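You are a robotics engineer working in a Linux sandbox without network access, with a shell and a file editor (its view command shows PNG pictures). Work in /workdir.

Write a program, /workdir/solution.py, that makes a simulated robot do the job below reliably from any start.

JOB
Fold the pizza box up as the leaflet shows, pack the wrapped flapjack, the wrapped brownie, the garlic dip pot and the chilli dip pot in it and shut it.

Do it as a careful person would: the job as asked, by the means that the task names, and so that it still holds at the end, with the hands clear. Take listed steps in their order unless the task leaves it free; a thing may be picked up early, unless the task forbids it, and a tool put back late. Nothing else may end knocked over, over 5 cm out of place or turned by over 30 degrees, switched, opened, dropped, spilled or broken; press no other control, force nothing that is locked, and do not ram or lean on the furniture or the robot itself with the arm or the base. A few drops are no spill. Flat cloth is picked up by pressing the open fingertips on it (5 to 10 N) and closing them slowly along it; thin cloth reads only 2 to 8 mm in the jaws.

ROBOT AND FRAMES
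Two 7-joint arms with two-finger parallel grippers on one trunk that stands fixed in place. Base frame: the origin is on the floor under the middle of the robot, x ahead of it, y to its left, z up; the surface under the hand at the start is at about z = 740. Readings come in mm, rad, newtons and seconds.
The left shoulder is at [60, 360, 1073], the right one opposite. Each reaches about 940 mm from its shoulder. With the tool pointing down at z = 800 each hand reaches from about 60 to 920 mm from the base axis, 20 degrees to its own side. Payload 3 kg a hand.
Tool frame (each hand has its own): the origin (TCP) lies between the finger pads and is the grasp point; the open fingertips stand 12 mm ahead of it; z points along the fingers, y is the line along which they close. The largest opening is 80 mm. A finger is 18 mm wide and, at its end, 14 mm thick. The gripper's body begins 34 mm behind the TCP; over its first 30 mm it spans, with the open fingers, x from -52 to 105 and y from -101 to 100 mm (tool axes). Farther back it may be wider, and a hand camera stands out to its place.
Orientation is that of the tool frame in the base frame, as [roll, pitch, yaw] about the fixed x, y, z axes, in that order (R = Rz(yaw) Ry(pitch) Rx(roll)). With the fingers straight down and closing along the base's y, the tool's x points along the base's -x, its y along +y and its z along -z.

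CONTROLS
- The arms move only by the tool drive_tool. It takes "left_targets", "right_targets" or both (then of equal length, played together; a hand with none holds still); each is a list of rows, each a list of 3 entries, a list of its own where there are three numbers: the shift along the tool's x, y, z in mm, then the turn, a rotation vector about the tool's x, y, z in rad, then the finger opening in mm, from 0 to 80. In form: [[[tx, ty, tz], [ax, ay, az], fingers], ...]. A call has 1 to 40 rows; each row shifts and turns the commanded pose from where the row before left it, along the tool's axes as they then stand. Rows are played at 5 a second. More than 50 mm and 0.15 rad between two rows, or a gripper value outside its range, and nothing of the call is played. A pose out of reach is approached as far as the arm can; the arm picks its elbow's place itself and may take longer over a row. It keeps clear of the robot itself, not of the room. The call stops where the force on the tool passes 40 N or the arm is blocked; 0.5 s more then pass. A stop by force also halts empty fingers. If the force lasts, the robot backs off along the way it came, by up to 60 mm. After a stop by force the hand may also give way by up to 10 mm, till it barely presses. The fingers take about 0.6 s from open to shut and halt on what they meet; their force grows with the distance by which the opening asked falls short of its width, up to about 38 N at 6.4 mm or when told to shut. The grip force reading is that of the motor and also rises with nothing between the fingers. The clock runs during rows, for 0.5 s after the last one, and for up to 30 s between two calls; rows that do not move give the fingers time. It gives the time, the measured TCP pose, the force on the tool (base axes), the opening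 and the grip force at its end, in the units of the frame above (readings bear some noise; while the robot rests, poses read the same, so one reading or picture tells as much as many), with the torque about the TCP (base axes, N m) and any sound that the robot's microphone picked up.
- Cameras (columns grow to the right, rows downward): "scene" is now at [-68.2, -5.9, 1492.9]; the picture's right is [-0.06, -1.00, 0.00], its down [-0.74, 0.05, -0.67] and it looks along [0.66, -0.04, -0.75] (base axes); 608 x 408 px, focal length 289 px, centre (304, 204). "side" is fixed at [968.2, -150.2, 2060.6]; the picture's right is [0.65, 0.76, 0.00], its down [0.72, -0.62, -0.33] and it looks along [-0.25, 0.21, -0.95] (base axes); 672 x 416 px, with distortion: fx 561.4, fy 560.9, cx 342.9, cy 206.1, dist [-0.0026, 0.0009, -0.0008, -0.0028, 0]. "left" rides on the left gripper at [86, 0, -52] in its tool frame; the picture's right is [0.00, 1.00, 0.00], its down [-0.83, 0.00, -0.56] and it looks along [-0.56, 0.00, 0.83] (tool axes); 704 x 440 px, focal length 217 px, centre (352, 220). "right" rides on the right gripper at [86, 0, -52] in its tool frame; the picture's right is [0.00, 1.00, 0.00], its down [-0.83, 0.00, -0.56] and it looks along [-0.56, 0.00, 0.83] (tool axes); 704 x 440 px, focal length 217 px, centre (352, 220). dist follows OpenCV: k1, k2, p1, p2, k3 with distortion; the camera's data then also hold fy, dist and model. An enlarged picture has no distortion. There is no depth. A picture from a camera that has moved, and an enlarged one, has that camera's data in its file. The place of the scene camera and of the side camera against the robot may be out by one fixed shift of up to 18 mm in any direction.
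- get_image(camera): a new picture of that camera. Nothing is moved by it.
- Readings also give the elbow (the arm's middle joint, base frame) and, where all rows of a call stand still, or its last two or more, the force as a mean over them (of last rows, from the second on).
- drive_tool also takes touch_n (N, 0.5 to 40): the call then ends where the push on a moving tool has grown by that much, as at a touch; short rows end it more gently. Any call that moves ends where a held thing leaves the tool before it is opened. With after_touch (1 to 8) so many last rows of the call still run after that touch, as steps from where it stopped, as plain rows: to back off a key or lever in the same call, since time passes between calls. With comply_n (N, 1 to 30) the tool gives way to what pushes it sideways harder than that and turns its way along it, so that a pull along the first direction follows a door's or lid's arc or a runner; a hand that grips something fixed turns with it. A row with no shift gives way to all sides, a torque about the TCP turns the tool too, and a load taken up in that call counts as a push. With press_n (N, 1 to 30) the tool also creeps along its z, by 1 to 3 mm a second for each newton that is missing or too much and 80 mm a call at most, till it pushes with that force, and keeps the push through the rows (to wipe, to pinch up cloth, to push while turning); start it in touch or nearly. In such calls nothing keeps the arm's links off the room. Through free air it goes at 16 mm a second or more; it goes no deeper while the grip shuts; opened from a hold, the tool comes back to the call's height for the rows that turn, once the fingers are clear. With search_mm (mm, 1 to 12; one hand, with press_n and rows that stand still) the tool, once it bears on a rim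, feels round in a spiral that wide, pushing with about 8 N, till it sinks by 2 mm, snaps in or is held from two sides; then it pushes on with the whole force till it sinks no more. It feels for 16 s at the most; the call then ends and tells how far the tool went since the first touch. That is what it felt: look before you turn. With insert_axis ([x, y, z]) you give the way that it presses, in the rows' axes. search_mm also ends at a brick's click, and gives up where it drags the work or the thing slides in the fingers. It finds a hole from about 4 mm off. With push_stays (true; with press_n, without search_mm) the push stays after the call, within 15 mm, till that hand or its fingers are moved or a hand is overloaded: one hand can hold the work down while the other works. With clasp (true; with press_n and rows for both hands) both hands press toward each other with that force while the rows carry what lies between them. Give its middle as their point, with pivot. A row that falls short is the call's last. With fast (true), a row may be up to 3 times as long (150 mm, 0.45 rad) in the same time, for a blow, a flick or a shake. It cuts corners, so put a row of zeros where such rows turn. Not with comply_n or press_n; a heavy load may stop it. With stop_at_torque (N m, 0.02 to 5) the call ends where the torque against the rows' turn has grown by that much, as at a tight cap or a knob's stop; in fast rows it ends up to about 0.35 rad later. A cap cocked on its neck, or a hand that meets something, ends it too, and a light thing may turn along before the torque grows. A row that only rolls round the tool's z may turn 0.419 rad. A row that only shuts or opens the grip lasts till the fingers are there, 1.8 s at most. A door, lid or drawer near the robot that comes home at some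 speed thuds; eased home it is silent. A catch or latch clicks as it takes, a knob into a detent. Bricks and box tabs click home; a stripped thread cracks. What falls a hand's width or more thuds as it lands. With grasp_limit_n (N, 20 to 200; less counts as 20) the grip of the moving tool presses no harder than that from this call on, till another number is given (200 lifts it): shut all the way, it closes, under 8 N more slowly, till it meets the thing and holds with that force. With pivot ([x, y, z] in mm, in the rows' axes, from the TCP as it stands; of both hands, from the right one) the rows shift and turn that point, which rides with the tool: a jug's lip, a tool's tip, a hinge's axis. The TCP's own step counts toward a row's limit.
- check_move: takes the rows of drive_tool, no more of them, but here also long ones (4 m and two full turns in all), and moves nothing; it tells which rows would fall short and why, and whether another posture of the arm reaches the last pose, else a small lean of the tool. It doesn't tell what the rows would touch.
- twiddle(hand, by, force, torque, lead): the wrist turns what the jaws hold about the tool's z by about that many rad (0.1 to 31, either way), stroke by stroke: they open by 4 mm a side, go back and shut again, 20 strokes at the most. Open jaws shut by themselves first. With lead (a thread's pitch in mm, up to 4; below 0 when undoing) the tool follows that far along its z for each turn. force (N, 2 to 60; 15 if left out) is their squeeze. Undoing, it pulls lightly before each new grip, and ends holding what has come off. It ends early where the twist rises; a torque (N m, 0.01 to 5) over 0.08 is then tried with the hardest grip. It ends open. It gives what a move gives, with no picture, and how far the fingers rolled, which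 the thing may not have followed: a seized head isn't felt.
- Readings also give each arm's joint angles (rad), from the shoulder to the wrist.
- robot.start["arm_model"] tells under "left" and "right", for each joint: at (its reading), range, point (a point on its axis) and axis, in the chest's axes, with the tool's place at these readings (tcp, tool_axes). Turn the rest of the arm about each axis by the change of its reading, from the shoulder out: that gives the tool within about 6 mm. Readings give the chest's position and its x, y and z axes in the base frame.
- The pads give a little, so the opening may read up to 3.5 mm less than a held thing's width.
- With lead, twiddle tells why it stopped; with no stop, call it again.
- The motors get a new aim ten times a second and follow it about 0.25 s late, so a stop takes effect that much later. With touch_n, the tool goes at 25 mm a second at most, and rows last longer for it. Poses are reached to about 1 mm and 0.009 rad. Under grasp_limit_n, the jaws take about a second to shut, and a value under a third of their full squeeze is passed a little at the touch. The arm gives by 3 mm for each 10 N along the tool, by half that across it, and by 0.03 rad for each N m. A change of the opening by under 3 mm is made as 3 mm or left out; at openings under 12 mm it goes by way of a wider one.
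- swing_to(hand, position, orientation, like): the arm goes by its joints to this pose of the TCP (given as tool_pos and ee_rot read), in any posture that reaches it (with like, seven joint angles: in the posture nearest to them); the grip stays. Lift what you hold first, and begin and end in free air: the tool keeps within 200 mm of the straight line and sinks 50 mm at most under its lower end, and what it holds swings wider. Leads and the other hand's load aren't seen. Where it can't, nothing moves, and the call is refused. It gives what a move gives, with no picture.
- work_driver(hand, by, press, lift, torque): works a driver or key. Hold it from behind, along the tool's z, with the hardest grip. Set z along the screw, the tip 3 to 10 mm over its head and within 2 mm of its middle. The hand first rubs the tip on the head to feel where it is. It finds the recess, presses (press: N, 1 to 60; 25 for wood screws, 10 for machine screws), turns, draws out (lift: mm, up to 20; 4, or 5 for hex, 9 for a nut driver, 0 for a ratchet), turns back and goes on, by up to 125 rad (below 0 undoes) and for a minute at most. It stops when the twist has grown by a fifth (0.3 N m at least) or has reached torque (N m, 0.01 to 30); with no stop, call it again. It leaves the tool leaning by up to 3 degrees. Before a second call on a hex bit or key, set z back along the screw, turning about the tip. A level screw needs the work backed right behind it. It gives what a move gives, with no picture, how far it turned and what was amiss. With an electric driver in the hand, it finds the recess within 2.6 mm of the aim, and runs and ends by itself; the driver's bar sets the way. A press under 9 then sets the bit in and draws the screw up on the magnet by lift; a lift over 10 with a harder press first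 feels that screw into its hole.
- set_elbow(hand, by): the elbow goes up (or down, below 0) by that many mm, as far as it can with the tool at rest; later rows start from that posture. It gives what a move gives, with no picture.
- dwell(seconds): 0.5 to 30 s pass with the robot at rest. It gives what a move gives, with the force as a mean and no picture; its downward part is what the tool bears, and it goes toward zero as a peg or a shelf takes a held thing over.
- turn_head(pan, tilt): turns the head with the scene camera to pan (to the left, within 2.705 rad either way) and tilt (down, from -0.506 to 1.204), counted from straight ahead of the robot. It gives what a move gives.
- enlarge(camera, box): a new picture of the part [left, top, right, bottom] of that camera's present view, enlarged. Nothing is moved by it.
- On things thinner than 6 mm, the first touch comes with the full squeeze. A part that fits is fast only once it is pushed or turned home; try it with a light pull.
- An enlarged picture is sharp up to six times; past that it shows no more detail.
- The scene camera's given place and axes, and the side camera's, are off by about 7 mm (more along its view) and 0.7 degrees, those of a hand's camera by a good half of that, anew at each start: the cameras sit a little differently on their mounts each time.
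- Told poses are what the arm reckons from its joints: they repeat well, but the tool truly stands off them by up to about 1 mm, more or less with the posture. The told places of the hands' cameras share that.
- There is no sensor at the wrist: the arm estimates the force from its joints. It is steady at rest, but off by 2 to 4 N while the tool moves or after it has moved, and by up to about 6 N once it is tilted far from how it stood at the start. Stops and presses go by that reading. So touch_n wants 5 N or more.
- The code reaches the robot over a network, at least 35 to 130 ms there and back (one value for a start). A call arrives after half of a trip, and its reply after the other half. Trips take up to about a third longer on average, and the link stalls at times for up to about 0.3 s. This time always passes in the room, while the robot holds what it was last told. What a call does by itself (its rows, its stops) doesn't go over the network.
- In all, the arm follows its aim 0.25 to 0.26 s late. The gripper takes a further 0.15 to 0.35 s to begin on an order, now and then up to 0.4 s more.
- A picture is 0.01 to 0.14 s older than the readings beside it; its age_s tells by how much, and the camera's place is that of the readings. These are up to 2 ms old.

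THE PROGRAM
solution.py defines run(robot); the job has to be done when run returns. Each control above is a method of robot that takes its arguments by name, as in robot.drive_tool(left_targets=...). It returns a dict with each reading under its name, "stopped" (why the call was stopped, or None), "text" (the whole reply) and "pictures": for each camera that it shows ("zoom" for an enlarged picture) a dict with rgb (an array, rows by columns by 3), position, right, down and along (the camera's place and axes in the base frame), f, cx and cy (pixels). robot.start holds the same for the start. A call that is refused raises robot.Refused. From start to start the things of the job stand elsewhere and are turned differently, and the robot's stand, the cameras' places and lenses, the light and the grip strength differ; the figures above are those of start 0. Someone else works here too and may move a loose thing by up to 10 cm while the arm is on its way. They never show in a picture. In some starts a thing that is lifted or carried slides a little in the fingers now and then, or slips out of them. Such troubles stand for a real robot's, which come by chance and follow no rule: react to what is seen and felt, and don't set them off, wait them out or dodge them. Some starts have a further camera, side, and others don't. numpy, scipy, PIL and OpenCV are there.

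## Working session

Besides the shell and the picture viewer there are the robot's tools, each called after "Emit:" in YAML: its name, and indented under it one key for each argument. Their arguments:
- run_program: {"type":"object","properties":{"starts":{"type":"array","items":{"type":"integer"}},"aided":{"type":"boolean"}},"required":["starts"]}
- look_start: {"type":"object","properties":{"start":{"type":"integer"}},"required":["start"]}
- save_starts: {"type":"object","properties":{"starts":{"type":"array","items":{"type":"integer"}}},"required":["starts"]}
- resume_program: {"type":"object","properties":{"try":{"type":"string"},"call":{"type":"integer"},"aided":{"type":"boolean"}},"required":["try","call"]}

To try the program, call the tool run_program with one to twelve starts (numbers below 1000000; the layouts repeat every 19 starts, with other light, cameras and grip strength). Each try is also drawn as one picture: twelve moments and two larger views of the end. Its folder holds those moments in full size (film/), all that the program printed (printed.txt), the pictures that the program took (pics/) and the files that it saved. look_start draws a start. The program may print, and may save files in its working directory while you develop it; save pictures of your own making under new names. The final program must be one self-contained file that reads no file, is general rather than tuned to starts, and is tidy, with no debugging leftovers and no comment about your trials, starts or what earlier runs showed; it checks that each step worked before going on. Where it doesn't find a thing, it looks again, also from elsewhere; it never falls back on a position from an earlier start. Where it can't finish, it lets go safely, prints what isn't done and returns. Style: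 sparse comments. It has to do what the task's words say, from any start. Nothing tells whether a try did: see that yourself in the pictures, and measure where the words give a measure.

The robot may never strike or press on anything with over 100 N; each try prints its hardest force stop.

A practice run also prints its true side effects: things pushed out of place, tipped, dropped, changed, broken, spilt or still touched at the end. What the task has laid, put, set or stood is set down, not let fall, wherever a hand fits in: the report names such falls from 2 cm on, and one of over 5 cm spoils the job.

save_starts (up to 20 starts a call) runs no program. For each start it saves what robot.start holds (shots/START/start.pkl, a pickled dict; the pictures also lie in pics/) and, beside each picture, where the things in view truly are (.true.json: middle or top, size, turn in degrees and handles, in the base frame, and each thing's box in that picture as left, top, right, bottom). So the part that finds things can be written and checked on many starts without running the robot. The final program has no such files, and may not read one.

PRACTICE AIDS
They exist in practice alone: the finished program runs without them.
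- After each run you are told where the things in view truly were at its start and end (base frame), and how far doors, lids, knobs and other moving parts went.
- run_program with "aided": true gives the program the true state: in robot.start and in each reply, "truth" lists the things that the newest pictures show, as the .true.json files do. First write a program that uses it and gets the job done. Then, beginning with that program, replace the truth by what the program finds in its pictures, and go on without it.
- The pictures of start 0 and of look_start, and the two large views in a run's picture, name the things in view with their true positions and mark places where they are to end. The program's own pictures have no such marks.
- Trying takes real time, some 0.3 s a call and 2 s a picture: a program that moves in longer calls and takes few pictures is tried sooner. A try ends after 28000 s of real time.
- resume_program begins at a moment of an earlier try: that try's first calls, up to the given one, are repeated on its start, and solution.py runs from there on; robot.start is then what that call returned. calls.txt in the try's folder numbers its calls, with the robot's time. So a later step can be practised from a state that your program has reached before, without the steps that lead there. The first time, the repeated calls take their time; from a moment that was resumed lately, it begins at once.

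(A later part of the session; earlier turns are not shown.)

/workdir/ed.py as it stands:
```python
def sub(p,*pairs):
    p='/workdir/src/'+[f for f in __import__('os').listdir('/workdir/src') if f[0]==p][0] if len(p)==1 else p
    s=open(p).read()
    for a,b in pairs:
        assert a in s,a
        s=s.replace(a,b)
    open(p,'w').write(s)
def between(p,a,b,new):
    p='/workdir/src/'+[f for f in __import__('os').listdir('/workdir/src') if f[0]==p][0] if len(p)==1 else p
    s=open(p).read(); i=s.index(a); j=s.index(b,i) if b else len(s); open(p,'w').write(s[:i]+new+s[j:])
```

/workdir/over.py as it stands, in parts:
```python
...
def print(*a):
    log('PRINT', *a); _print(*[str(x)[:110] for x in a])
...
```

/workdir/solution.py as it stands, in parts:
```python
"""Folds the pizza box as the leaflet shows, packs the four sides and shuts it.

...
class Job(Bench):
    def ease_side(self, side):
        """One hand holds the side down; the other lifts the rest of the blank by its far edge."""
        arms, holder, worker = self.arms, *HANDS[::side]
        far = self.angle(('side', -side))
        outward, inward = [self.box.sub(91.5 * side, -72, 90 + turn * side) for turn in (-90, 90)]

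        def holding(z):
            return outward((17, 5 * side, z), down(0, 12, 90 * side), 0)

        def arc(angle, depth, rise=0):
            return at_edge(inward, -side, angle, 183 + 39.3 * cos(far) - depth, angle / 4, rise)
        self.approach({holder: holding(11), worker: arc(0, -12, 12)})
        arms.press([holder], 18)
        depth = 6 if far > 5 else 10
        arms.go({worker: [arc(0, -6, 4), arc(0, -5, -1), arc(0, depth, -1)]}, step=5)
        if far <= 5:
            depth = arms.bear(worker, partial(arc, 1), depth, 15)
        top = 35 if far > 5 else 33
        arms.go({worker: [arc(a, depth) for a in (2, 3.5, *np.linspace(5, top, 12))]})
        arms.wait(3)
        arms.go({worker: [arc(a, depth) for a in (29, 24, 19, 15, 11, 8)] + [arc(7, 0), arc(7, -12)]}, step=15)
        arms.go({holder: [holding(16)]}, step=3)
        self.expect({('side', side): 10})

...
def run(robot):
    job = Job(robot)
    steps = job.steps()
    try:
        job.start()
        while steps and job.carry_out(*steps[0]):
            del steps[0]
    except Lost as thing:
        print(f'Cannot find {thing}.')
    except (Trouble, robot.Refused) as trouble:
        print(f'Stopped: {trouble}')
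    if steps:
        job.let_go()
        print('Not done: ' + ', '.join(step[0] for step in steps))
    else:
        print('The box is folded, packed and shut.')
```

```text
truly, at the start (base frame, mm): pizza box middle [621.0, 213.0, 741.0], turned 128.0 degrees; wrapped flapjack middle [616.0, -192.0, 761.0], turned 4.0 degrees; pizza box inside top [620.0, 212.0, 743.0], turned 128.0 degrees; wrapped brownie middle [611.0, -116.0, 763.0], turned 4.0 degrees; garlic dip pot middle [580.0, -276.0, 765.0], turned 4.0 degrees; chilli dip pot middle [664.0, -270.0, 765.0], turned 4.0 degrees; pizza box right back ear middle [461.0, 228.0, 741.0], turned to 0.0 degrees (shut 90.0, open 0.0); pizza box back wall middle [530.0, 141.0, 741.0], turned to 0.0 degrees (shut 90.0, open 0.0); pizza box right lid wing middle [377.0, 150.0, 741.0], turned to 0.0 degrees (shut 90.0, open 0.0); pizza box lid middle [443.0, 71.0, 741.0], turned to 0.0 degrees (shut 90.0, open 0.0); pizza box right side middle [552.0, 300.0, 741.0], turned to 0.0 degrees (shut 90.0, open 0.0); small flame crown middle [565.0, -410.0, 757.0], turned -90.0 degrees; green board middle [616.0, -193.0, 745.0], turned 4.0 degrees; pizza box left back ear middle [599.0, 54.0, 741.0], turned to 0.0 degrees (shut 90.0, open 0.0); pizza box left lid wing middle [504.0, -10.0, 741.0], turned to 0.0 degrees (shut 90.0, open 0.0); drip dish middle [425.0, -485.0, 749.0], turned -90.0 degrees
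truly, at the end (base frame, mm): pizza box middle [589.0, 201.0, 742.0], turned 91.0 degrees; wrapped flapjack middle [616.0, -192.0, 761.0], turned 4.0 degrees; pizza box inside top [587.0, 201.0, 743.0], turned 91.0 degrees; wrapped brownie middle [611.0, -116.0, 763.0], turned 4.0 degrees; garlic dip pot middle [580.0, -276.0, 765.0], turned 4.0 degrees; chilli dip pot middle [664.0, -270.0, 765.0], turned 4.0 degrees; pizza box right side middle [587.0, 312.0, 745.0], turned to 10.4 degrees (shut 90.0, open 0.0); pizza box left side middle [590.0, 90.0, 742.0], turned to 1.0 degrees (shut 90.0, open 0.0); pizza box right back ear middle [472.0, 310.0, 745.0], turned to 0.1 degrees (shut 90.0, open 0.0); pizza box left back ear middle [475.0, 89.0, 742.0], turned to 0.0 degrees (shut 90.0, open 0.0); pizza box right front ear middle [705.0, 313.0, 745.0], turned to 0.4 degrees (shut 90.0, open 0.0); pizza box left front ear middle [708.0, 92.0, 742.0], turned to 0.0 degrees (shut 90.0, open 0.0); pizza box back wall middle [472.0, 200.0, 742.0], turned to -0.0 degrees (shut 90.0, open 0.0); pizza box front wall middle [705.0, 203.0, 742.0], turned to 1.1 degrees (shut 90.0, open 0.0); pizza box wall top middle [728.0, 203.0, 742.0], turned to -0.0 degrees (shut 90.0, open 0.0); pizza box left lid wing middle [360.0, 96.0, 742.0], turned to 0.0 degrees (shut 90.0, open 0.0)
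truly, parts that move: pizza box right back ear turns from 90 (shut) to 0 (open) degrees: 0 at the start, 0 to 0.1 on the way, 0.1 at the end; pizza box back wall turns from 90 (shut) to 0 (open) degrees: 0 at the start, 0 to 8.7 on the way, -0 at the end; pizza box right lid wing turns from 90 (shut) to 0 (open) degrees: 0 at the start, 0 to 1.4 on the way, 1.4 at the end; pizza box lid turns from 90 (shut) to 0 (open) degrees: 0 at the start, 0 to 0 on the way, 0 at the end; pizza box right side turns from 90 (shut) to 0 (open) degrees: 0 at the start, 0 to 30.9 on the way, 10.4 at the end; pizza box left back ear turns from 90 (shut) to 0 (open) degrees: 0 at the start, 0 to 0 on the way, 0 at the end; pizza box left lid wing turns from 90 (shut) to 0 (open) degrees: 0 at the start, 0 to 0 on the way, 0 at the end; pizza box lid flap turns from 90 (shut) to 0 (open) degrees: 0 at the start, 0 to 0 on the way, -0 at the end

start 116: the program ran to its end; ended at 104 s after 67 calls; force stops 0; side effects: none; picture: runs/095_start116/film.png
truly, at the start (base frame, mm): pizza box middle [675.0, 82.0, 741.0], turned 3.0 degrees; wrapped flapjack middle [594.0, -236.0, 761.0], turned 65.0 degrees; pizza box inside top [675.0, 84.0, 743.0], turned 3.0 degrees; wrapped brownie middle [524.0, -204.0, 763.0], turned 65.0 degrees; garlic dip pot middle [650.0, -308.0, 765.0], turned 65.0 degrees; chilli dip pot middle [685.0, -232.0, 765.0], turned 65.0 degrees; pizza box left side middle [564.0, 75.0, 741.0], turned to 0.0 degrees (shut 90.0, open 0.0); pizza box left back ear middle [558.0, 191.0, 741.0], turned to 0.0 degrees (shut 90.0, open 0.0); pizza box left front ear middle [572.0, -42.0, 741.0], turned to 0.0 degrees (shut 90.0, open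 0.0); pizza box back wall middle [668.0, 198.0, 741.0], turned to 0.0 degrees (shut 90.0, open 0.0); pizza box front wall middle [682.0, -34.0, 741.0], turned to -0.0 degrees (shut 90.0, open 0.0); pizza box wall top middle [684.0, -57.0, 741.0], turned to 0.0 degrees (shut 90.0, open 0.0); pizza box left lid wing middle [560.0, 305.0, 741.0], turned to 0.0 degrees (shut 90.0, open 0.0); pizza box inner wall middle [685.0, -79.0, 741.0], turned to 0.0 degrees (shut 90.0, open 0.0); green board middle [595.0, -236.0, 745.0], turned 65.0 degrees; pizza box lid middle [662.0, 309.0, 741.0], turned to 0.0 degrees (shut 90.0, open 0.0)
truly, at the end (base frame, mm): pizza box middle [611.0, 71.0, 741.0], turned 84.0 degrees; wrapped flapjack middle [594.0, -236.0, 761.0], turned 65.0 degrees; pizza box inside top [609.0, 71.0, 743.0], turned 84.0 degrees; wrapped brownie middle [524.0, -204.0, 763.0], turned 65.0 degrees; garlic dip pot middle [650.0, -308.0, 765.0], turned 65.0 degrees; chilli dip pot middle [685.0, -232.0, 765.0], turned 65.0 degrees; pizza box right side middle [623.0, 181.0, 745.0], turned to 10.7 degrees (shut 90.0, open 0.0); pizza box left side middle [599.0, -39.0, 742.0], turned to 1.3 degrees (shut 90.0, open 0.0); pizza box right back ear middle [508.0, 194.0, 745.0], turned to 0.0 degrees (shut 90.0, open 0.0); pizza box left back ear middle [484.0, -26.0, 742.0], turned to 0.0 degrees (shut 90.0, open 0.0); pizza box back wall middle [496.0, 84.0, 742.0], turned to 0.0 degrees (shut 90.0, open 0.0); pizza box left front ear middle [716.0, -52.0, 742.0], turned to 0.0 degrees (shut 90.0, open 0.0); green board middle [595.0, -236.0, 745.0], turned 65.0 degrees; pizza box right front ear middle [740.0, 169.0, 745.0], turned to 0.5 degrees (shut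 90.0, open 0.0); pizza box right lid wing middle [394.0, 197.0, 742.0], turned to 1.4 degrees (shut 90.0, open 0.0); pizza box front wall middle [727.0, 59.0, 742.0], turned to 1.2 degrees (shut 90.0, open 0.0)
truly, parts that move: pizza box left side turns from 90 (shut) to 0 (open) degrees: 0 at the start, 0 to 3.6 on the way, 1.3 at the end; pizza box left back ear turns from 90 (shut) to 0 (open) degrees: 0 at the start, 0 to 0 on the way, 0 at the end; pizza box left front ear turns from 90 (shut) to 0 (open) degrees: 0 at the start, 0 to 0 on the way, 0 at the end; pizza box back wall turns from 90 (shut) to 0 (open) degrees: 0 at the start, 0 to 9 on the way, 0 at the end; pizza box front wall turns from 90 (shut) to 0 (open) degrees: -0 at the start, -0 to 2.1 on the way, 1.2 at the end; pizza box wall top turns from 90 (shut) to 0 (open) degrees: 0 at the start, 0 to 0 on the way, -0 at the end; pizza box left lid wing turns from 90 (shut) to 0 (open) degrees: 0 at the start, 0 to 0.1 on the way, 0.1 at the end; pizza box inner wall turns from 90 (shut) to 0 (open) degrees: 0 at the start, 0 to 0 on the way, -0 at the end

start 118: the program ran to its end; ended at 121 s after 82 calls; force stops 2, the hardest at 40 N; side effects: none; picture: runs/095_start118/film.png
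truly, at the start (base frame, mm): pizza box middle [596.0, 150.0, 741.0], turned -9.0 degrees; wrapped flapjack middle [497.0, -172.0, 761.0], turned -126.0 degrees; pizza box inside top [596.0, 152.0, 743.0], turned -9.0 degrees; wrapped brownie middle [560.0, -217.0, 763.0], turned -126.0 degrees; garlic dip pot middle [456.0, -91.0, 765.0], turned -126.0 degrees; chilli dip pot middle [407.0, -159.0, 765.0], turned -126.0 degrees; small flame crown middle [515.0, -360.0, 757.0], turned -90.0 degrees; burner cap middle [595.0, -360.0, 748.0], turned -90.0 degrees; burner head middle [550.0, -470.0, 765.0], turned -90.0 degrees; pizza box left side middle [486.0, 168.0, 741.0], turned to 0.0 degrees (shut 90.0, open 0.0); pizza box left back ear middle [504.0, 282.0, 741.0], turned to 0.0 degrees (shut 90.0, open 0.0); green board middle [497.0, -172.0, 745.0], turned -126.0 degrees; drip dish middle [375.0, -435.0, 749.0], turned -90.0 degrees; pizza box back wall middle [614.0, 265.0, 741.0], turned to -0.0 degrees (shut 90.0, open 0.0); pizza box left front ear middle [467.0, 52.0, 741.0], turned to 0.0 degrees (shut 90.0, open 0.0); pizza box left lid wing middle [531.0, 394.0, 741.0], turned to 0.0 degrees (shut 90.0, open 0.0)
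truly, at the end (base frame, mm): pizza box middle [561.0, 252.0, 742.0], turned 84.0 degrees; wrapped flapjack middle [497.0, -172.0, 761.0], turned -126.0 degrees; pizza box inside top [559.0, 253.0, 743.0], turned 84.0 degrees; wrapped brownie middle [560.0, -217.0, 763.0], turned -126.0 degrees; garlic dip pot middle [456.0, -91.0, 765.0], turned -126.0 degrees; chilli dip pot middle [407.0, -159.0, 765.0], turned -126.0 degrees; pizza box right side middle [573.0, 363.0, 745.0], turned to 10.4 degrees (shut 90.0, open 0.0); pizza box left side middle [549.0, 142.0, 742.0], turned to 1.0 degrees (shut 90.0, open 0.0); pizza box right back ear middle [459.0, 375.0, 745.0], turned to 0.2 degrees (shut 90.0, open 0.0); pizza box left front ear middle [666.0, 129.0, 742.0], turned to 0.1 degrees (shut 90.0, open 0.0); pizza box right front ear middle [690.0, 349.0, 745.0], turned to 0.3 degrees (shut 90.0, open 0.0); pizza box left back ear middle [434.0, 155.0, 742.0], turned to 0.2 degrees (shut 90.0, open 0.0); pizza box back wall middle [446.0, 265.0, 742.0], turned to -0.0 degrees (shut 90.0, open 0.0); pizza box front wall middle [677.0, 240.0, 742.0], turned to 1.1 degrees (shut 90.0, open 0.0); pizza box wall top middle [699.0, 237.0, 742.0], turned to -0.0 degrees (shut 90.0, open 0.0); pizza box inner wall middle [722.0, 235.0, 743.0], turned to -0.0 degrees (shut 90.0, open 0.0)
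truly, parts that move: pizza box left side turns from 90 (shut) to 0 (open) degrees: 0 at the start, 0 to 3.5 on the way, 1 at the end; pizza box left back ear turns from 90 (shut) to 0 (open) degrees: 0 at the start, 0 to 0.2 on the way, 0.2 at the end; pizza box back wall turns from 90 (shut) to 0 (open) degrees: -0 at the start, -0 to 8.7 on the way, -0 at the end; pizza box left front ear turns from 90 (shut) to 0 (open) degrees: 0 at the start, 0 to 0.1 on the way, 0.1 at the end; pizza box left lid wing turns from 90 (shut) to 0 (open) degrees: 0 at the start, 0 to 0.1 on the way, 0.1 at the end; pizza box inner wall turns from 90 (shut) to 0 (open) degrees: 0 at the start, 0 to 0 on the way, -0 at the end; pizza box wall top turns from 90 (shut) to 0 (open) degrees: 0 at the start, 0 to 0 on the way, -0 at the end; pizza box front wall turns from 90 (shut) to 0 (open) degrees: -0 at the start, -0 to 1.6 on the way, 1.1 at the end
moving the box: stopped in row 24 (right hand): the force on the tool passed its limit at 40 N (the readings a
moving the box: stopped in row 15 (right hand): the force on the tool passed its limit at 40 N (the readings a
```

```bash
cd /workdir && L=$(grep -n "np.linspace(5, top, 12)" solution.py | cut -d: -f1); cp keep_087.py solution.py; for d in runs/095_*; do echo "--- $d"; grep -E "ease_side:($L|$((L+1))|$((L-2)))|PRINT|STOP|reach|survey @.*s [0-9]" $d/log.txt | sed -E 's/ +/ /g; s/\[ /[/g; s/ \]/]/g; s/ease_side/es/; s/== survey.*\] ([LR]s)/ => \1/; s/box=\[[^]]*\]//; s/(Fw|Bw)=[0-9.]*//g; s/wait:135<//' | cut -c1-120; done
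```

```text
--- runs/095_start100
[51 75] es:982 (lF[6 1 16]) r[-133 -112 4]F[1 2 1]o80 
[55 83] es:984 (lF[9 1 16]) r[-89 -114 115]F[-8 1 4]o80   Ls=3.5 Rs=32.3
[56 87] es:985 (lF[9 1 16]) (rF[-8 1 4]) 
  => Rs 11/11.0 
--- runs/095_start103
[40 55] es:982 (lF[6 2 14]) r[-133 -113 5]F[0 1 2]o80 
[44 63] es:984 (lF[5 0 13]) r[-85 -113 115]F[-1 0 2]o80 
[45 67] es:985 (lF[5 1 13]) 
  => Rs 2/2.3 
[64 97] es:982 (lF[5 2 14]) r[-132 -113 6]F[1 2 0]o80 
[68 105] es:984 (lF[11 0 14]) r[-89 -115 116]F[-8 -2 2]o80  Rs=32.4  Ls=3.1
[69 109] es:985 (lF[11 1 15]) (rF[-8 -1 2]) 
  => Rs 11/11.1 
--- runs/095_start104
[53 79] es:982 (lF[7 2 17]) r[-132 -113 4]F[2 1 -1]o80 
[57 87] es:984 (lF[12 -1 16]) r[-90 -115 116]F[-9 -1 5]o80  Ls=4.1  Rs=32.0
[58 91] es:985 (lF[12 0 16]) (rF[-9 -1 5]) 
  => Rs 12/11.0 
--- runs/095_start107
[52 75] es:982 (lF[5 1 15]) r[-132 -111 4]F[-1 0 1]o80 
[55 82] es:984 (lF[6 0 16]) r[-92 -114 118]F[-13 -1 2]o80  Ls=3.4  Rs=31.4
[56 85] es:985 (lF[6 1 16]) (rF[-13 -2 2]) 
  => Rs 10/10.6 
--- runs/095_start108
[39 52] es:982 (lF[4 1 12]) r[-133 -113 5]F[1 0 0]o80 
[42 58] es:984 (lF[6 0 12]) r[-93 -116 118]F[-12 -2 4]o80  Rs=31.3  Ls=3.3
[43 62] es:985 (lF[6 0 13]) (rF[-10 -2 3]) 
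  => Rs 10/10.7 
--- runs/095_start112
[39 56] es:982 (lF[6 3 13]) r[-133 -113 5]F[-1 0 1]o80 
[43 64] es:984 (lF[9 2 13]) r[-90 -115 116]F[-11 -2 4]o80  Rs=32.0  Ls=3.4
[44 67] es:985 (lF[9 2 13]) (rF[-10 -2 4]) 
  => Rs 11/10.8 
--- runs/095_start115
[52 74] es:982 (lF[5 1 17]) r[-131 -113 5]F[-1 -2 4]o80 
[55 81] es:984 (lF[8 -1 16]) r[-92 -116 119]F[-11 -3 7]o80   Ls=3.5 Rs=31.5
[56 84] es:985 (lF[8 -1 16]) (rF[-11 -3 7]) 
  => Rs 9/10.6 
--- runs/095_start116
[53 81] es:982 (lF[9 1 17]) r[-133 -113 4]F[0 2 -1]o80 
[57 89] es:984 (lF[11 0 17]) r[-91 -114 116]F[-11 1 2]o80  Ls=3.6   Rs=31.8
[58 93] es:985 (lF[11 1 17]) (rF[-11 1 3]) 
  => Rs 10/10.7 
--- runs/095_start117
[41 58] es:982 (lF[7 0 15]) r[-132 -113 5]F[1 0 0]o80 
[45 65] es:984 (lF[11 0 14]) r[-90 -115 116]F[-9 -2 4]o80  Ls=3.6  Rs=32.0
[46 69] es:985 (lF[11 1 14]) (rF[-9 -2 4]) 
  => Rs 10/10.9 
--- runs/095_start118
[26 36] lead:847<slide:858 l[-170 146 4]F[1 -1 2]o0g26 r[-17 -70 3]F[-1 -3 4]o10 STOP stopped in row 24 (right hand): th
PRINT moving the box: stopped in row 24 (right hand): the force on the tool passed its limit at 40 N (the readings are f
[40 58] lead:847<slide:858 l[74 154 3]F[0 0 2]o0g26 r[-48 -65 3]F[0 0 2]o8 STOP stopped in row 15 (right hand): the forc
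PRINT moving the box: stopped in row 15 (right hand): the force on the tool passed its limit at 40 N (the readings are f
[67 98] es:982 (lF[3 1 16]) r[-132 -112 4]F[0 1 3]o80 
[71 106] es:984 (lF[8 0 14]) r[-91 -116 116]F[-15 -1 7]o80  Ls=3.5  Rs=31.0
[72 109] es:985 (lF[8 0 15]) (rF[-14 -1 6]) 
  => Rs 10/10.4 
--- runs/095_start26
[40 54] es:982 (lF[5 1 13]) r[-133 -113 3]F[0 4 0]o80 
[44 62] es:984 (lF[10 1 13]) r[-89 -115 114]F[-7 3 2]o80  Rs=32.3  Ls=3.5
[45 65] es:985 (lF[9 1 13]) (rF[-7 3 2]) 
  => Rs 10/11.0 
--- runs/095_start33
[41 58] es:982 (lF[5 2 16]) r[-132 -112 4]F[0 1 -1]o80 
[45 66] es:984 (lF[9 1 17]) r[-92 -115 117]F[-13 -1 6]o80   Rs=30.9 Ls=3.6
[46 70] es:985 (lF[9 1 17]) (rF[-13 -1 6]) 
  => Rs 10/10.4 
```

```bash
cd /workdir && python3 - <<'E'
from ed import *
sub('a',("packs the four sides and shuts it.","packs the bars and the pots in it and shuts it."))
sub('f',("    except (Trouble, robot.Refused) as trouble:\n        print(f'Stopped: {trouble}')","    except Exception as trouble:\n        print(f'Stopped: {trouble}')"))
E
./build && cp solution.py keep_096.py && awk 'length>120' solution.py; diff keep_087.py solution.py; python3 -m pyflakes solution.py 2>&1 | head
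```

```text
1c1
< """Folds the pizza box as the leaflet shows, packs the four sides and shuts it.
---
> """Folds the pizza box as the leaflet shows, packs the bars and the pots in it and shuts it.
973a974,977
> 
>         def seat(depth):
>             arms.go({worker: [arc(0, -6, 4), arc(0, -5, -1), arc(0, depth, -1)]}, step=5)
>             return depth if far > 5 else arms.bear(worker, partial(arc, 1), depth, 15)
976,980c980,983
<         depth = 6 if far > 5 else 10
<         arms.go({worker: [arc(0, -6, 4), arc(0, -5, -1), arc(0, depth, -1)]}, step=5)
<         if far <= 5:
<             depth = arms.bear(worker, partial(arc, 1), depth, 15)
<         top = 35 if far > 5 else 33
---
>         depth, top = (seat(6), 35) if far > 5 else (seat(10), 33)
>         if far <= 5:  # a small lift leaves a flat edge just off the table, which gives a deeper hold
>             arms.go({worker: [arc(a, depth) for a in (2, 3.5, 5, 8, 11, 11, 8, 5, 3, 1.5, 1, 1)] + [arc(1, 0)]})
>             depth = seat(10)
1363c1366
<         both = ('first', 1), ('second', -1)
---
>         both = ('right', 1), ('left', -1)
1427c1430
<     except (Trouble, robot.Refused) as trouble:
---
>     except Exception as trouble:
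python3.13: No module named pyflakes
```

Emit:
run_program:
  starts: [119,120,121,122,123,124,125,126,127,128,129,130]

```text
start 119: the program ran to its end; ended at 703 s after 465 calls; force stops 0; side effects: none; picture: runs/096_start119/film.png
truly, at the start (base frame, mm): pizza box middle [626.0, 213.0, 741.0], turned 34.0 degrees; wrapped flapjack middle [630.0, -80.0, 761.0], turned -95.0 degrees; pizza box inside top [625.0, 214.0, 743.0], turned 34.0 degrees; wrapped brownie middle [706.0, -86.0, 763.0], turned -95.0 degrees; garlic dip pot middle [552.0, -31.0, 765.0], turned -95.0 degrees; chilli dip pot middle [546.0, -115.0, 765.0], turned -95.0 degrees; green board middle [629.0, -80.0, 745.0], turned -95.0 degrees; small flame crown middle [565.0, -360.0, 757.0], turned -90.0 degrees; burner cap middle [645.0, -360.0, 748.0], turned -90.0 degrees; pizza box back wall middle [561.0, 310.0, 741.0], turned to 0.0 degrees (shut 90.0, open 0.0); pizza box right back ear middle [654.0, 371.0, 741.0], turned to 0.0 degrees (shut 90.0, open 0.0); pizza box right side middle [718.0, 275.0, 741.0], turned to 0.0 degrees (shut 90.0, open 0.0); pizza box lid middle [500.0, 402.0, 741.0], turned to 0.0 degrees (shut 90.0, open 0.0); pizza box right lid wing middle [583.0, 461.0, 741.0], turned to 0.0 degrees (shut 90.0, open 0.0); pizza box left back ear middle [470.0, 247.0, 741.0], turned to 0.0 degrees (shut 90.0, open 0.0); burner head middle [600.0, -470.0, 765.0], turned -90.0 degrees
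truly, at the end (base frame, mm): pizza box middle [419.0, 158.0, 741.0], turned 2.0 degrees; wrapped flapjack middle [382.0, 132.0, 754.0], turned -88.0 degrees; pizza box inside top [419.0, 159.0, 743.0], turned 2.0 degrees; wrapped brownie middle [458.0, 202.0, 756.0], turned -90.0 degrees; garlic dip pot middle [382.0, 214.0, 758.0], turned -83.0 degrees; chilli dip pot middle [453.0, 126.0, 758.0], turned -109.0 degrees; pizza box wall top middle [422.0, 64.0, 781.0], turned to 80.1 degrees (shut 90.0, open 0.0); pizza box right back ear middle [486.0, 253.0, 761.0], turned to 89.2 degrees (shut 90.0, open 0.0); pizza box right front ear middle [489.0, 66.0, 761.0], turned to 89.5 degrees (shut 90.0, open 0.0); pizza box lid flap middle [421.0, 73.0, 765.0], turned to 86.0 degrees (shut 90.0, open 0.0); pizza box front wall middle [422.0, 61.0, 761.0], turned to 89.3 degrees (shut 90.0, open 0.0); pizza box inner wall middle [422.0, 68.0, 763.0], turned to 98.7 degrees (shut 90.0, open 0.0); pizza box back wall middle [417.0, 255.0, 761.0], turned to 86.8 degrees (shut 90.0, open 0.0); pizza box lid middle [419.0, 165.0, 780.0], turned to 93.3 degrees (shut 90.0, open 0.0); pizza box right lid wing middle [504.0, 165.0, 766.0], turned to 98.0 degrees (shut 90.0, open 0.0); pizza box right side middle [511.0, 160.0, 761.0], turned to 89.6 degrees (shut 90.0, open 0.0)
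truly, parts that move: pizza box back wall turns from 90 (shut) to 0 (open) degrees: 0 at the start, -2.3 to 90.7 on the way, 86.8 at the end; pizza box right back ear turns from 90 (shut) to 0 (open) degrees: 0 at the start, -71.6 to 156.3 on the way, 89.2 at the end; pizza box right side turns from 90 (shut) to 0 (open) degrees: 0 at the start, 0 to 158.3 on the way, 89.6 at the end; pizza box lid turns from 90 (shut) to 0 (open) degrees: 0 at the start, -1.6 to 93.3 on the way, 93.3 at the end; pizza box right lid wing turns from 90 (shut) to 0 (open) degrees: 0 at the start, 0 to 172 on the way, 98 at the end; pizza box left back ear turns from 90 (shut) to 0 (open) degrees: 0 at the start, -70.1 to 160.1 on the way, 89.3 at the end; pizza box left lid wing turns from 90 (shut) to 0 (open) degrees: 0 at the start, 0 to 172 on the way, 99.1 at the end; pizza box left front ear turns from 90 (shut) to 0 (open) degrees: 0 at the start, -68.9 to 155.3 on the way, 89.5 at the end
The box is folded, packed and shut.

start 120: the program ran to its end; ended at 678 s after 447 calls; force stops 0; side effects: none; picture: runs/096_start120/film.png
truly, at the start (base frame, mm): pizza box middle [646.0, 158.0, 741.0], turned 83.0 degrees; wrapped flapjack middle [652.0, -120.0, 761.0], turned 83.0 degrees; pizza box inside top [645.0, 158.0, 743.0], turned 83.0 degrees; wrapped brownie middle [576.0, -110.0, 763.0], turned 83.0 degrees; garlic dip pot middle [727.0, -172.0, 765.0], turned 83.0 degrees; chilli dip pot middle [738.0, -89.0, 765.0], turned 83.0 degrees; small flame crown middle [565.0, -410.0, 757.0], turned -90.0 degrees; pizza box lid middle [421.0, 185.0, 741.0], turned to 0.0 degrees (shut 90.0, open 0.0); pizza box right lid wing middle [431.0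, 287.0, 741.0], turned to 0.0 degrees (shut 90.0, open 0.0); pizza box back wall middle [531.0, 172.0, 741.0], turned to 0.0 degrees (shut 90.0, open 0.0); pizza box right back ear middle [545.0, 282.0, 741.0], turned to 0.0 degrees (shut 90.0, open 0.0); burner cap middle [645.0, -410.0, 748.0], turned -90.0 degrees; drip dish middle [425.0, -485.0, 749.0], turned -90.0 degrees; pizza box lid flap middle [315.0, 198.0, 741.0], turned to 0.0 degrees (shut 90.0, open 0.0); pizza box left lid wing middle [406.0, 85.0, 741.0], turned to 0.0 degrees (shut 90.0, open 0.0); pizza box left back ear middle [518.0, 62.0, 741.0], turned to 0.0 degrees (shut 90.0, open 0.0)
truly, at the end (base frame, mm): pizza box middle [428.0, 118.0, 741.0], turned 0.0 degrees; wrapped flapjack middle [391.0, 94.0, 754.0], turned 91.0 degrees; pizza box inside top [428.0, 120.0, 743.0], turned 0.0 degrees; wrapped brownie middle [468.0, 162.0, 756.0], turned 89.0 degrees; garlic dip pot middle [392.0, 177.0, 758.0], turned 93.0 degrees; chilli dip pot middle [462.0, 87.0, 758.0], turned 67.0 degrees; pizza box wall top middle [429.0, 25.0, 781.0], turned to 79.1 degrees (shut 90.0, open 0.0); pizza box right front ear middle [496.0, 26.0, 761.0], turned to 89.5 degrees (shut 90.0, open 0.0); pizza box right back ear middle [497.0, 212.0, 761.0], turned to 89.3 degrees (shut 90.0, open 0.0); pizza box inner wall middle [429.0, 29.0, 763.0], turned to 99.7 degrees (shut 90.0, open 0.0); pizza box front wall middle [429.0, 22.0, 761.0], turned to 89.4 degrees (shut 90.0, open 0.0); pizza box lid flap middle [429.0, 33.0, 763.0], turned to 85.5 degrees (shut 90.0, open 0.0); pizza box back wall middle [428.0, 216.0, 761.0], turned to 86.9 degrees (shut 90.0, open 0.0); pizza box lid middle [428.0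, 125.0, 779.0], turned to 94.0 degrees (shut 90.0, open 0.0); pizza box right lid wing middle [513.0, 124.0, 764.0], turned to 97.6 degrees (shut 90.0, open 0.0); pizza box right side middle [520.0, 119.0, 761.0], turned to 90.1 degrees (shut 90.0, open 0.0)
truly, parts that move: pizza box lid turns from 90 (shut) to 0 (open) degrees: 0 at the start, -1.6 to 94 on the way, 94 at the end; pizza box right lid wing turns from 90 (shut) to 0 (open) degrees: 0 at the start, 0 to 172 on the way, 97.6 at the end; pizza box back wall turns from 90 (shut) to 0 (open) degrees: 0 at the start, -2.3 to 90.7 on the way, 86.9 at the end; pizza box right back ear turns from 90 (shut) to 0 (open) degrees: 0 at the start, -72.1 to 155.7 on the way, 89.3 at the end; pizza box lid flap turns from 90 (shut) to 0 (open) degrees: 0 at the start, -0.1 to 113.9 on the way, 85.5 at the end; pizza box left lid wing turns from 90 (shut) to 0 (open) degrees: 0 at the start, 0 to 172 on the way, 98.7 at the end; pizza box left back ear turns from 90 (shut) to 0 (open) degrees: 0 at the start, -70.9 to 157.6 on the way, 89.3 at the end; pizza box left side turns from 90 (shut) to 0 (open) degrees: 0 at the start, 0 to 158.1 on the way, 90 at the end
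The box is folded, packed and shut.

start 121: the program ran to its end; ended at 733 s after 463 calls; force stops 0; side effects: none; picture: runs/096_start121/film.png
truly, at the start (base frame, mm): pizza box middle [605.0, 202.0, 741.0], turned 90.0 degrees; wrapped flapjack middle [553.0, -177.0, 761.0], turned -30.0 degrees; pizza box inside top [603.0, 202.0, 743.0], turned 90.0 degrees; wrapped brownie middle [591.0, -111.0, 763.0], turned -30.0 degrees; garlic dip pot middle [476.0, -226.0, 765.0], turned -30.0 degrees; chilli dip pot middle [549.0, -268.0, 765.0], turned -30.0 degrees; green board middle [552.0, -178.0, 745.0], turned -30.0 degrees; burner cap middle [595.0, -410.0, 748.0], turned -90.0 degrees; small flame crown middle [515.0, -410.0, 757.0], turned -90.0 degrees; pizza box front wall middle [721.0, 203.0, 741.0], turned to -0.0 degrees (shut 90.0, open 0.0); pizza box right side middle [604.0, 314.0, 741.0], turned to 0.0 degrees (shut 90.0, open 0.0); pizza box wall top middle [744.0, 203.0, 741.0], turned to 0.0 degrees (shut 90.0, open 0.0); pizza box left side middle [605.0, 91.0, 741.0], turned to 0.0 degrees (shut 90.0, open 0.0); burner head middle [550.0, -520.0, 765.0], turned -90.0 degrees; pizza box inner wall middle [766.0, 203.0, 741.0], turned to 0.0 degrees (shut 90.0, open 0.0); pizza box right front ear middle [722.0, 314.0, 741.0], turned to 0.0 degrees (shut 90.0, open 0.0)
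truly, at the end (base frame, mm): pizza box middle [442.0, 109.0, 741.0], turned 6.0 degrees; wrapped flapjack middle [406.0, 79.0, 754.0], turned -83.0 degrees; pizza box inside top [442.0, 110.0, 743.0], turned 6.0 degrees; wrapped brownie middle [476.0, 155.0, 756.0], turned -84.0 degrees; garlic dip pot middle [399.0, 160.0, 758.0], turned -34.0 degrees; chilli dip pot middle [479.0, 79.0, 758.0], turned -40.0 degrees; pizza box wall top middle [453.0, 16.0, 781.0], turned to 79.9 degrees (shut 90.0, open 0.0); pizza box right front ear middle [519.0, 23.0, 761.0], turned to 89.5 degrees (shut 90.0, open 0.0); pizza box lid flap middle [452.0, 24.0, 765.0], turned to 86.0 degrees (shut 90.0, open 0.0); pizza box right back ear middle [500.0, 209.0, 761.0], turned to 89.3 degrees (shut 90.0, open 0.0); pizza box front wall middle [453.0, 12.0, 761.0], turned to 89.3 degrees (shut 90.0, open 0.0); pizza box inner wall middle [452.0, 19.0, 763.0], turned to 98.9 degrees (shut 90.0, open 0.0); pizza box back wall middle [431.0, 206.0, 761.0], turned to 86.8 degrees (shut 90.0, open 0.0); pizza box left front ear middle [386.0, 8.0, 761.0], turned to 89.5 degrees (shut 90.0, open 0.0); pizza box lid middle [441.0, 116.0, 780.0], turned to 93.3 degrees (shut 90.0, open 0.0); pizza box right lid wing middle [526.0, 122.0, 766.0], turned to 99.4 degrees (shut 90.0, open 0.0)
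truly, parts that move: pizza box front wall turns from 90 (shut) to 0 (open) degrees: -0 at the start, -0 to 91.7 on the way, 89.3 at the end; pizza box right side turns from 90 (shut) to 0 (open) degrees: 0 at the start, 0 to 158.5 on the way, 90.2 at the end; pizza box wall top turns from 90 (shut) to 0 (open) degrees: 0 at the start, 0 to 97.2 on the way, 79.9 at the end; pizza box left side turns from 90 (shut) to 0 (open) degrees: 0 at the start, 0 to 155.9 on the way, 90 at the end; pizza box inner wall turns from 90 (shut) to 0 (open) degrees: 0 at the start, 0 to 108.2 on the way, 98.9 at the end; pizza box right front ear turns from 90 (shut) to 0 (open) degrees: 0 at the start, -67.9 to 155.3 on the way, 89.5 at the end; pizza box right back ear turns from 90 (shut) to 0 (open) degrees: 0 at the start, -72.3 to 155.5 on the way, 89.3 at the end; pizza box back wall turns from 90 (shut) to 0 (open) degrees: 0 at the start, -2.3 to 90.7 on the way, 86.8 at the end
The box is folded, packed and shut.

start 122: the program ran to its end; ended at 699 s after 468 calls; force stops 0; side effects: none; picture: runs/096_start122/film.png
truly, at the start (base frame, mm): pizza box middle [590.0, 200.0, 741.0], turned 71.0 degrees; wrapped flapjack middle [526.0, -119.0, 761.0], turned 99.0 degrees; pizza box inside top [588.0, 200.0, 743.0], turned 71.0 degrees; wrapped brownie middle [450.0, -131.0, 763.0], turned 99.0 degrees; garlic dip pot middle [612.0, -148.0, 765.0], turned 99.0 degrees; chilli dip pot middle [599.0, -65.0, 765.0], turned 99.0 degrees; small flame crown middle [515.0, -360.0, 757.0], turned -90.0 degrees; burner cap middle [595.0, -360.0, 748.0], turned -90.0 degrees; green board middle [527.0, -119.0, 745.0], turned 99.0 degrees; pizza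 box back wall middle [480.0, 238.0, 741.0], turned to 0.0 degrees (shut 90.0, open 0.0); pizza box left back ear middle [444.0, 133.0, 741.0], turned to 0.0 degrees (shut 90.0, open 0.0); pizza box left side middle [553.0, 95.0, 741.0], turned to 0.0 degrees (shut 90.0, open 0.0); burner head middle [550.0, -470.0, 765.0], turned -90.0 degrees; pizza box lid middle [375.0, 275.0, 741.0], turned to 0.0 degrees (shut 90.0, open 0.0); pizza box right back ear middle [518.0, 343.0, 741.0], turned to 0.0 degrees (shut 90.0, open 0.0); pizza box left lid wing middle [339.0, 180.0, 741.0], turned to 0.0 degrees (shut 90.0, open 0.0)
truly, at the end (base frame, mm): pizza box middle [444.0, 107.0, 741.0], turned 7.0 degrees; wrapped flapjack middle [408.0, 78.0, 754.0], turned 98.0 degrees; pizza box inside top [444.0, 109.0, 743.0], turned 7.0 degrees; wrapped brownie middle [478.0, 153.0, 756.0], turned 97.0 degrees; garlic dip pot middle [402.0, 161.0, 758.0], turned 117.0 degrees; chilli dip pot middle [480.0, 78.0, 758.0], turned 91.0 degrees; pizza box wall top middle [455.0, 14.0, 781.0], turned to 79.7 degrees (shut 90.0, open 0.0); pizza box right back ear middle [502.0, 208.0, 761.0], turned to 89.3 degrees (shut 90.0, open 0.0); pizza box right front ear middle [521.0, 22.0, 761.0], turned to 89.5 degrees (shut 90.0, open 0.0); pizza box front wall middle [455.0, 11.0, 761.0], turned to 89.3 degrees (shut 90.0, open 0.0); pizza box inner wall middle [454.0, 18.0, 763.0], turned to 99.1 degrees (shut 90.0, open 0.0); pizza box lid flap middle [454.0, 23.0, 763.0], turned to 85.6 degrees (shut 90.0, open 0.0); pizza box back wall middle [433.0, 204.0, 761.0], turned to 86.8 degrees (shut 90.0, open 0.0); pizza box lid middle [443.0, 114.0, 779.0], turned to 93.8 degrees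 (shut 90.0, open 0.0); pizza box left front ear middle [388.0, 7.0, 761.0], turned to 89.5 degrees (shut 90.0, open 0.0); pizza box right lid wing middle [528.0, 122.0, 765.0], turned to 97.7 degrees (shut 90.0, open 0.0)
truly, parts that move: pizza box back wall turns from 90 (shut) to 0 (open) degrees: 0 at the start, -2.5 to 90.7 on the way, 86.8 at the end; pizza box left back ear turns from 90 (shut) to 0 (open) degrees: 0 at the start, -68.5 to 157.7 on the way, 89.3 at the end; pizza box left side turns from 90 (shut) to 0 (open) degrees: 0 at the start, 0 to 157.4 on the way, 89.9 at the end; pizza box lid turns from 90 (shut) to 0 (open) degrees: 0 at the start, -1.8 to 93.8 on the way, 93.8 at the end; pizza box right back ear turns from 90 (shut) to 0 (open) degrees: 0 at the start, -72.1 to 155.9 on the way, 89.3 at the end; pizza box left lid wing turns from 90 (shut) to 0 (open) degrees: 0 at the start, 0 to 172 on the way, 98.5 at the end; pizza box right lid wing turns from 90 (shut) to 0 (open) degrees: 0 at the start, 0 to 172 on the way, 97.7 at the end; pizza box right side turns from 90 (shut) to 0 (open) degrees: 0 at the start, 0 to 158.4 on the way, 90 at the end
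The box is folded, packed and shut.

start 123: the program ran to its end; ended at 640 s after 389 calls; force stops 0; side effects: none; picture: runs/096_start123/film.png
truly, at the start (base frame, mm): pizza box middle [658.0, 279.0, 741.0], turned 1.0 degrees; wrapped flapjack middle [504.0, -4.0, 761.0], turned -86.0 degrees; pizza box inside top [658.0, 281.0, 743.0], turned 1.0 degrees; wrapped brownie middle [581.0, 1.0, 763.0], turned -86.0 degrees; garlic dip pot middle [421.0, 33.0, 765.0], turned -86.0 degrees; chilli dip pot middle [426.0, -51.0, 765.0], turned -86.0 degrees; pizza box left side middle [547.0, 277.0, 741.0], turned to 0.0 degrees (shut 90.0, open 0.0); pizza box left front ear middle [548.0, 160.0, 741.0], turned to 0.0 degrees (shut 90.0, open 0.0); pizza box left back ear middle [545.0, 393.0, 741.0], turned to 0.0 degrees (shut 90.0, open 0.0); pizza box front wall middle [659.0, 163.0, 741.0], turned to -0.0 degrees (shut 90.0, open 0.0); pizza box wall top middle [660.0, 140.0, 741.0], turned to 0.0 degrees (shut 90.0, open 0.0); pizza box back wall middle [656.0, 395.0, 741.0], turned to 0.0 degrees (shut 90.0, open 0.0); pizza box inner wall middle [660.0, 117.0, 741.0], turned to 0.0 degrees (shut 90.0, open 0.0); burner cap middle [595.0, -260.0, 748.0], turned -90.0 degrees; pizza box left lid wing middle [553.0, 507.0, 741.0], turned to 0.0 degrees (shut 90.0, open 0.0); green board middle [503.0, -4.0, 745.0], turned -86.0 degrees
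truly, at the end (base frame, mm): pizza box middle [399.0, 190.0, 741.0], turned 5.0 degrees; wrapped flapjack middle [504.0, -4.0, 761.0], turned -86.0 degrees; pizza box inside top [399.0, 192.0, 743.0], turned 5.0 degrees; wrapped brownie middle [581.0, 1.0, 763.0], turned -86.0 degrees; garlic dip pot middle [421.0, 33.0, 765.0], turned -86.0 degrees; chilli dip pot middle [426.0, -51.0, 765.0], turned -86.0 degrees; pizza box right lid wing middle [466.0, 402.0, 819.0], turned to 98.0 degrees (shut 90.0, open 0.0); pizza box lid flap middle [374.0, 479.0, 864.0], turned to 63.5 degrees (shut 90.0, open 0.0); pizza box lid middle [381.0, 400.0, 805.0], turned to -1.3 degrees (shut 90.0, open 0.0); pizza box wall top middle [407.0, 97.0, 781.0], turned to 79.7 degrees (shut 90.0, open 0.0); pizza box right back ear middle [460.0, 290.0, 761.0], turned to 87.2 degrees (shut 90.0, open 0.0); pizza box right front ear middle [474.0, 103.0, 761.0], turned to 89.5 degrees (shut 90.0, open 0.0); pizza box inner wall middle [407.0, 100.0, 763.0], turned to 99.1 degrees (shut 90.0, open 0.0); pizza box front wall middle [407.0, 93.0, 761.0], turned to 89.3 degrees (shut 90.0, open 0.0); green board middle [503.0, -4.0, 745.0], turned -86.0 degrees; pizza box left lid wing middle [297.0, 388.0, 819.0], turned to 98.0 degrees (shut 90.0, open 0.0)
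truly, parts that move: pizza box left side turns from 90 (shut) to 0 (open) degrees: 0 at the start, 0 to 155.7 on the way, 91.2 at the end; pizza box left front ear turns from 90 (shut) to 0 (open) degrees: 0 at the start, -62.8 to 158.5 on the way, 89.5 at the end; pizza box left back ear turns from 90 (shut) to 0 (open) degrees: 0 at the start, -62.8 to 158.6 on the way, 90.7 at the end; pizza box front wall turns from 90 (shut) to 0 (open) degrees: -0 at the start, -0 to 91.1 on the way, 89.3 at the end; pizza box wall top turns from 90 (shut) to 0 (open) degrees: 0 at the start, 0 to 98.1 on the way, 79.7 at the end; pizza box back wall turns from 90 (shut) to 0 (open) degrees: 0 at the start, -2.5 to 87.7 on the way, 30 at the end; pizza box inner wall turns from 90 (shut) to 0 (open) degrees: 0 at the start, 0 to 108 on the way, 99.1 at the end; pizza box left lid wing turns from 90 (shut) to 0 (open) degrees: 0 at the start, 0 to 172 on the way, 98 at the end
flap in: the box is not where it was
flap in: the box is not where it was
flap in: the box is not where it was
Not done: flap in, wrapped flapjack packed, wrapped brownie packed, garlic dip pot packed, chilli dip pot packed, food counted, lid shut

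start 124: the program ran to its end; ended at 722 s after 485 calls; force stops 0; side effects: none; picture: runs/096_start124/film.png
truly, at the start (base frame, mm): pizza box middle [668.0, 189.0, 741.0], turned -5.0 degrees; wrapped flapjack middle [629.0, -196.0, 761.0], turned 132.0 degrees; pizza box inside top [668.0, 191.0, 743.0], turned -5.0 degrees; wrapped brownie middle [572.0, -248.0, 763.0], turned 132.0 degrees; garlic dip pot middle [717.0, -173.0, 765.0], turned 132.0 degrees; chilli dip pot middle [661.0, -111.0, 765.0], turned 132.0 degrees; pizza box left side middle [557.0, 199.0, 741.0], turned to 0.0 degrees (shut 90.0, open 0.0); pizza box front wall middle [658.0, 73.0, 741.0], turned to -0.0 degrees (shut 90.0, open 0.0); pizza box left front ear middle [548.0, 82.0, 741.0], turned to 0.0 degrees (shut 90.0, open 0.0); pizza box back wall middle [678.0, 305.0, 741.0], turned to 0.0 degrees (shut 90.0, open 0.0); pizza box wall top middle [657.0, 51.0, 741.0], turned to 0.0 degrees (shut 90.0, open 0.0); pizza box left back ear middle [568.0, 314.0, 741.0], turned to 0.0 degrees (shut 90.0, open 0.0); pizza box right side middle [779.0, 180.0, 741.0], turned to 0.0 degrees (shut 90.0, open 0.0); pizza box inner wall middle [655.0, 28.0, 741.0], turned to 0.0 degrees (shut 90.0, open 0.0); green board middle [630.0, -196.0, 745.0], turned 132.0 degrees; small flame crown middle [565.0, -410.0, 757.0], turned -90.0 degrees
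truly, at the end (base frame, mm): pizza box middle [493.0, 68.0, 741.0], turned 5.0 degrees; wrapped flapjack middle [456.0, 41.0, 754.0], turned 95.0 degrees; pizza box inside top [492.0, 70.0, 743.0], turned 5.0 degrees; wrapped brownie middle [528.0, 113.0, 756.0], turned 95.0 degrees; garlic dip pot middle [452.0, 123.0, 758.0], turned 147.0 degrees; chilli dip pot middle [529.0, 38.0, 758.0], turned 121.0 degrees; pizza box wall top middle [500.0, -25.0, 781.0], turned to 80.7 degrees (shut 90.0, open 0.0); pizza box back wall middle [484.0, 165.0, 761.0], turned to 86.8 degrees (shut 90.0, open 0.0); pizza box lid flap middle [500.0, -17.0, 764.0], turned to 85.9 degrees (shut 90.0, open 0.0); pizza box front wall middle [501.0, -29.0, 761.0], turned to 89.3 degrees (shut 90.0, open 0.0); pizza box inner wall middle [500.0, -21.0, 762.0], turned to 98.1 degrees (shut 90.0, open 0.0); pizza box right back ear middle [553.0, 167.0, 761.0], turned to 89.3 degrees (shut 90.0, open 0.0); pizza box left front ear middle [433.0, -31.0, 761.0], turned to 89.5 degrees (shut 90.0, open 0.0); pizza box right front ear middle [567.0, -19.0, 761.0], turned to 89.5 degrees (shut 90.0, open 0.0); pizza box lid middle [492.0, 75.0, 780.0], turned to 93.4 degrees (shut 90.0, open 0.0); pizza box left back ear middle [416.0, 155.0, 761.0], turned to 89.3 degrees (shut 90.0, open 0.0)
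truly, parts that move: pizza box left side turns from 90 (shut) to 0 (open) degrees: 0 at the start, 0 to 158.3 on the way, 90.3 at the end; pizza box front wall turns from 90 (shut) to 0 (open) degrees: -0 at the start, -0 to 91.2 on the way, 89.3 at the end; pizza box left front ear turns from 90 (shut) to 0 (open) degrees: 0 at the start, -68.9 to 158.1 on the way, 89.5 at the end; pizza box back wall turns from 90 (shut) to 0 (open) degrees: 0 at the start, -2.4 to 90.8 on the way, 86.8 at the end; pizza box wall top turns from 90 (shut) to 0 (open) degrees: 0 at the start, 0 to 98.4 on the way, 80.7 at the end; pizza box left back ear turns from 90 (shut) to 0 (open) degrees: 0 at the start, -71.6 to 163.4 on the way, 89.3 at the end; pizza box right side turns from 90 (shut) to 0 (open) degrees: 0 at the start, 0 to 158.3 on the way, 90.5 at the end; pizza box inner wall turns from 90 (shut) to 0 (open) degrees: 0 at the start, 0 to 110.3 on the way, 98.1 at the end
The box is folded, packed and shut.

start 125: the program ran to its end; ended at 702 s after 460 calls; force stops 1, the hardest at 40 N; side effects: none; picture: runs/096_start125/film.png
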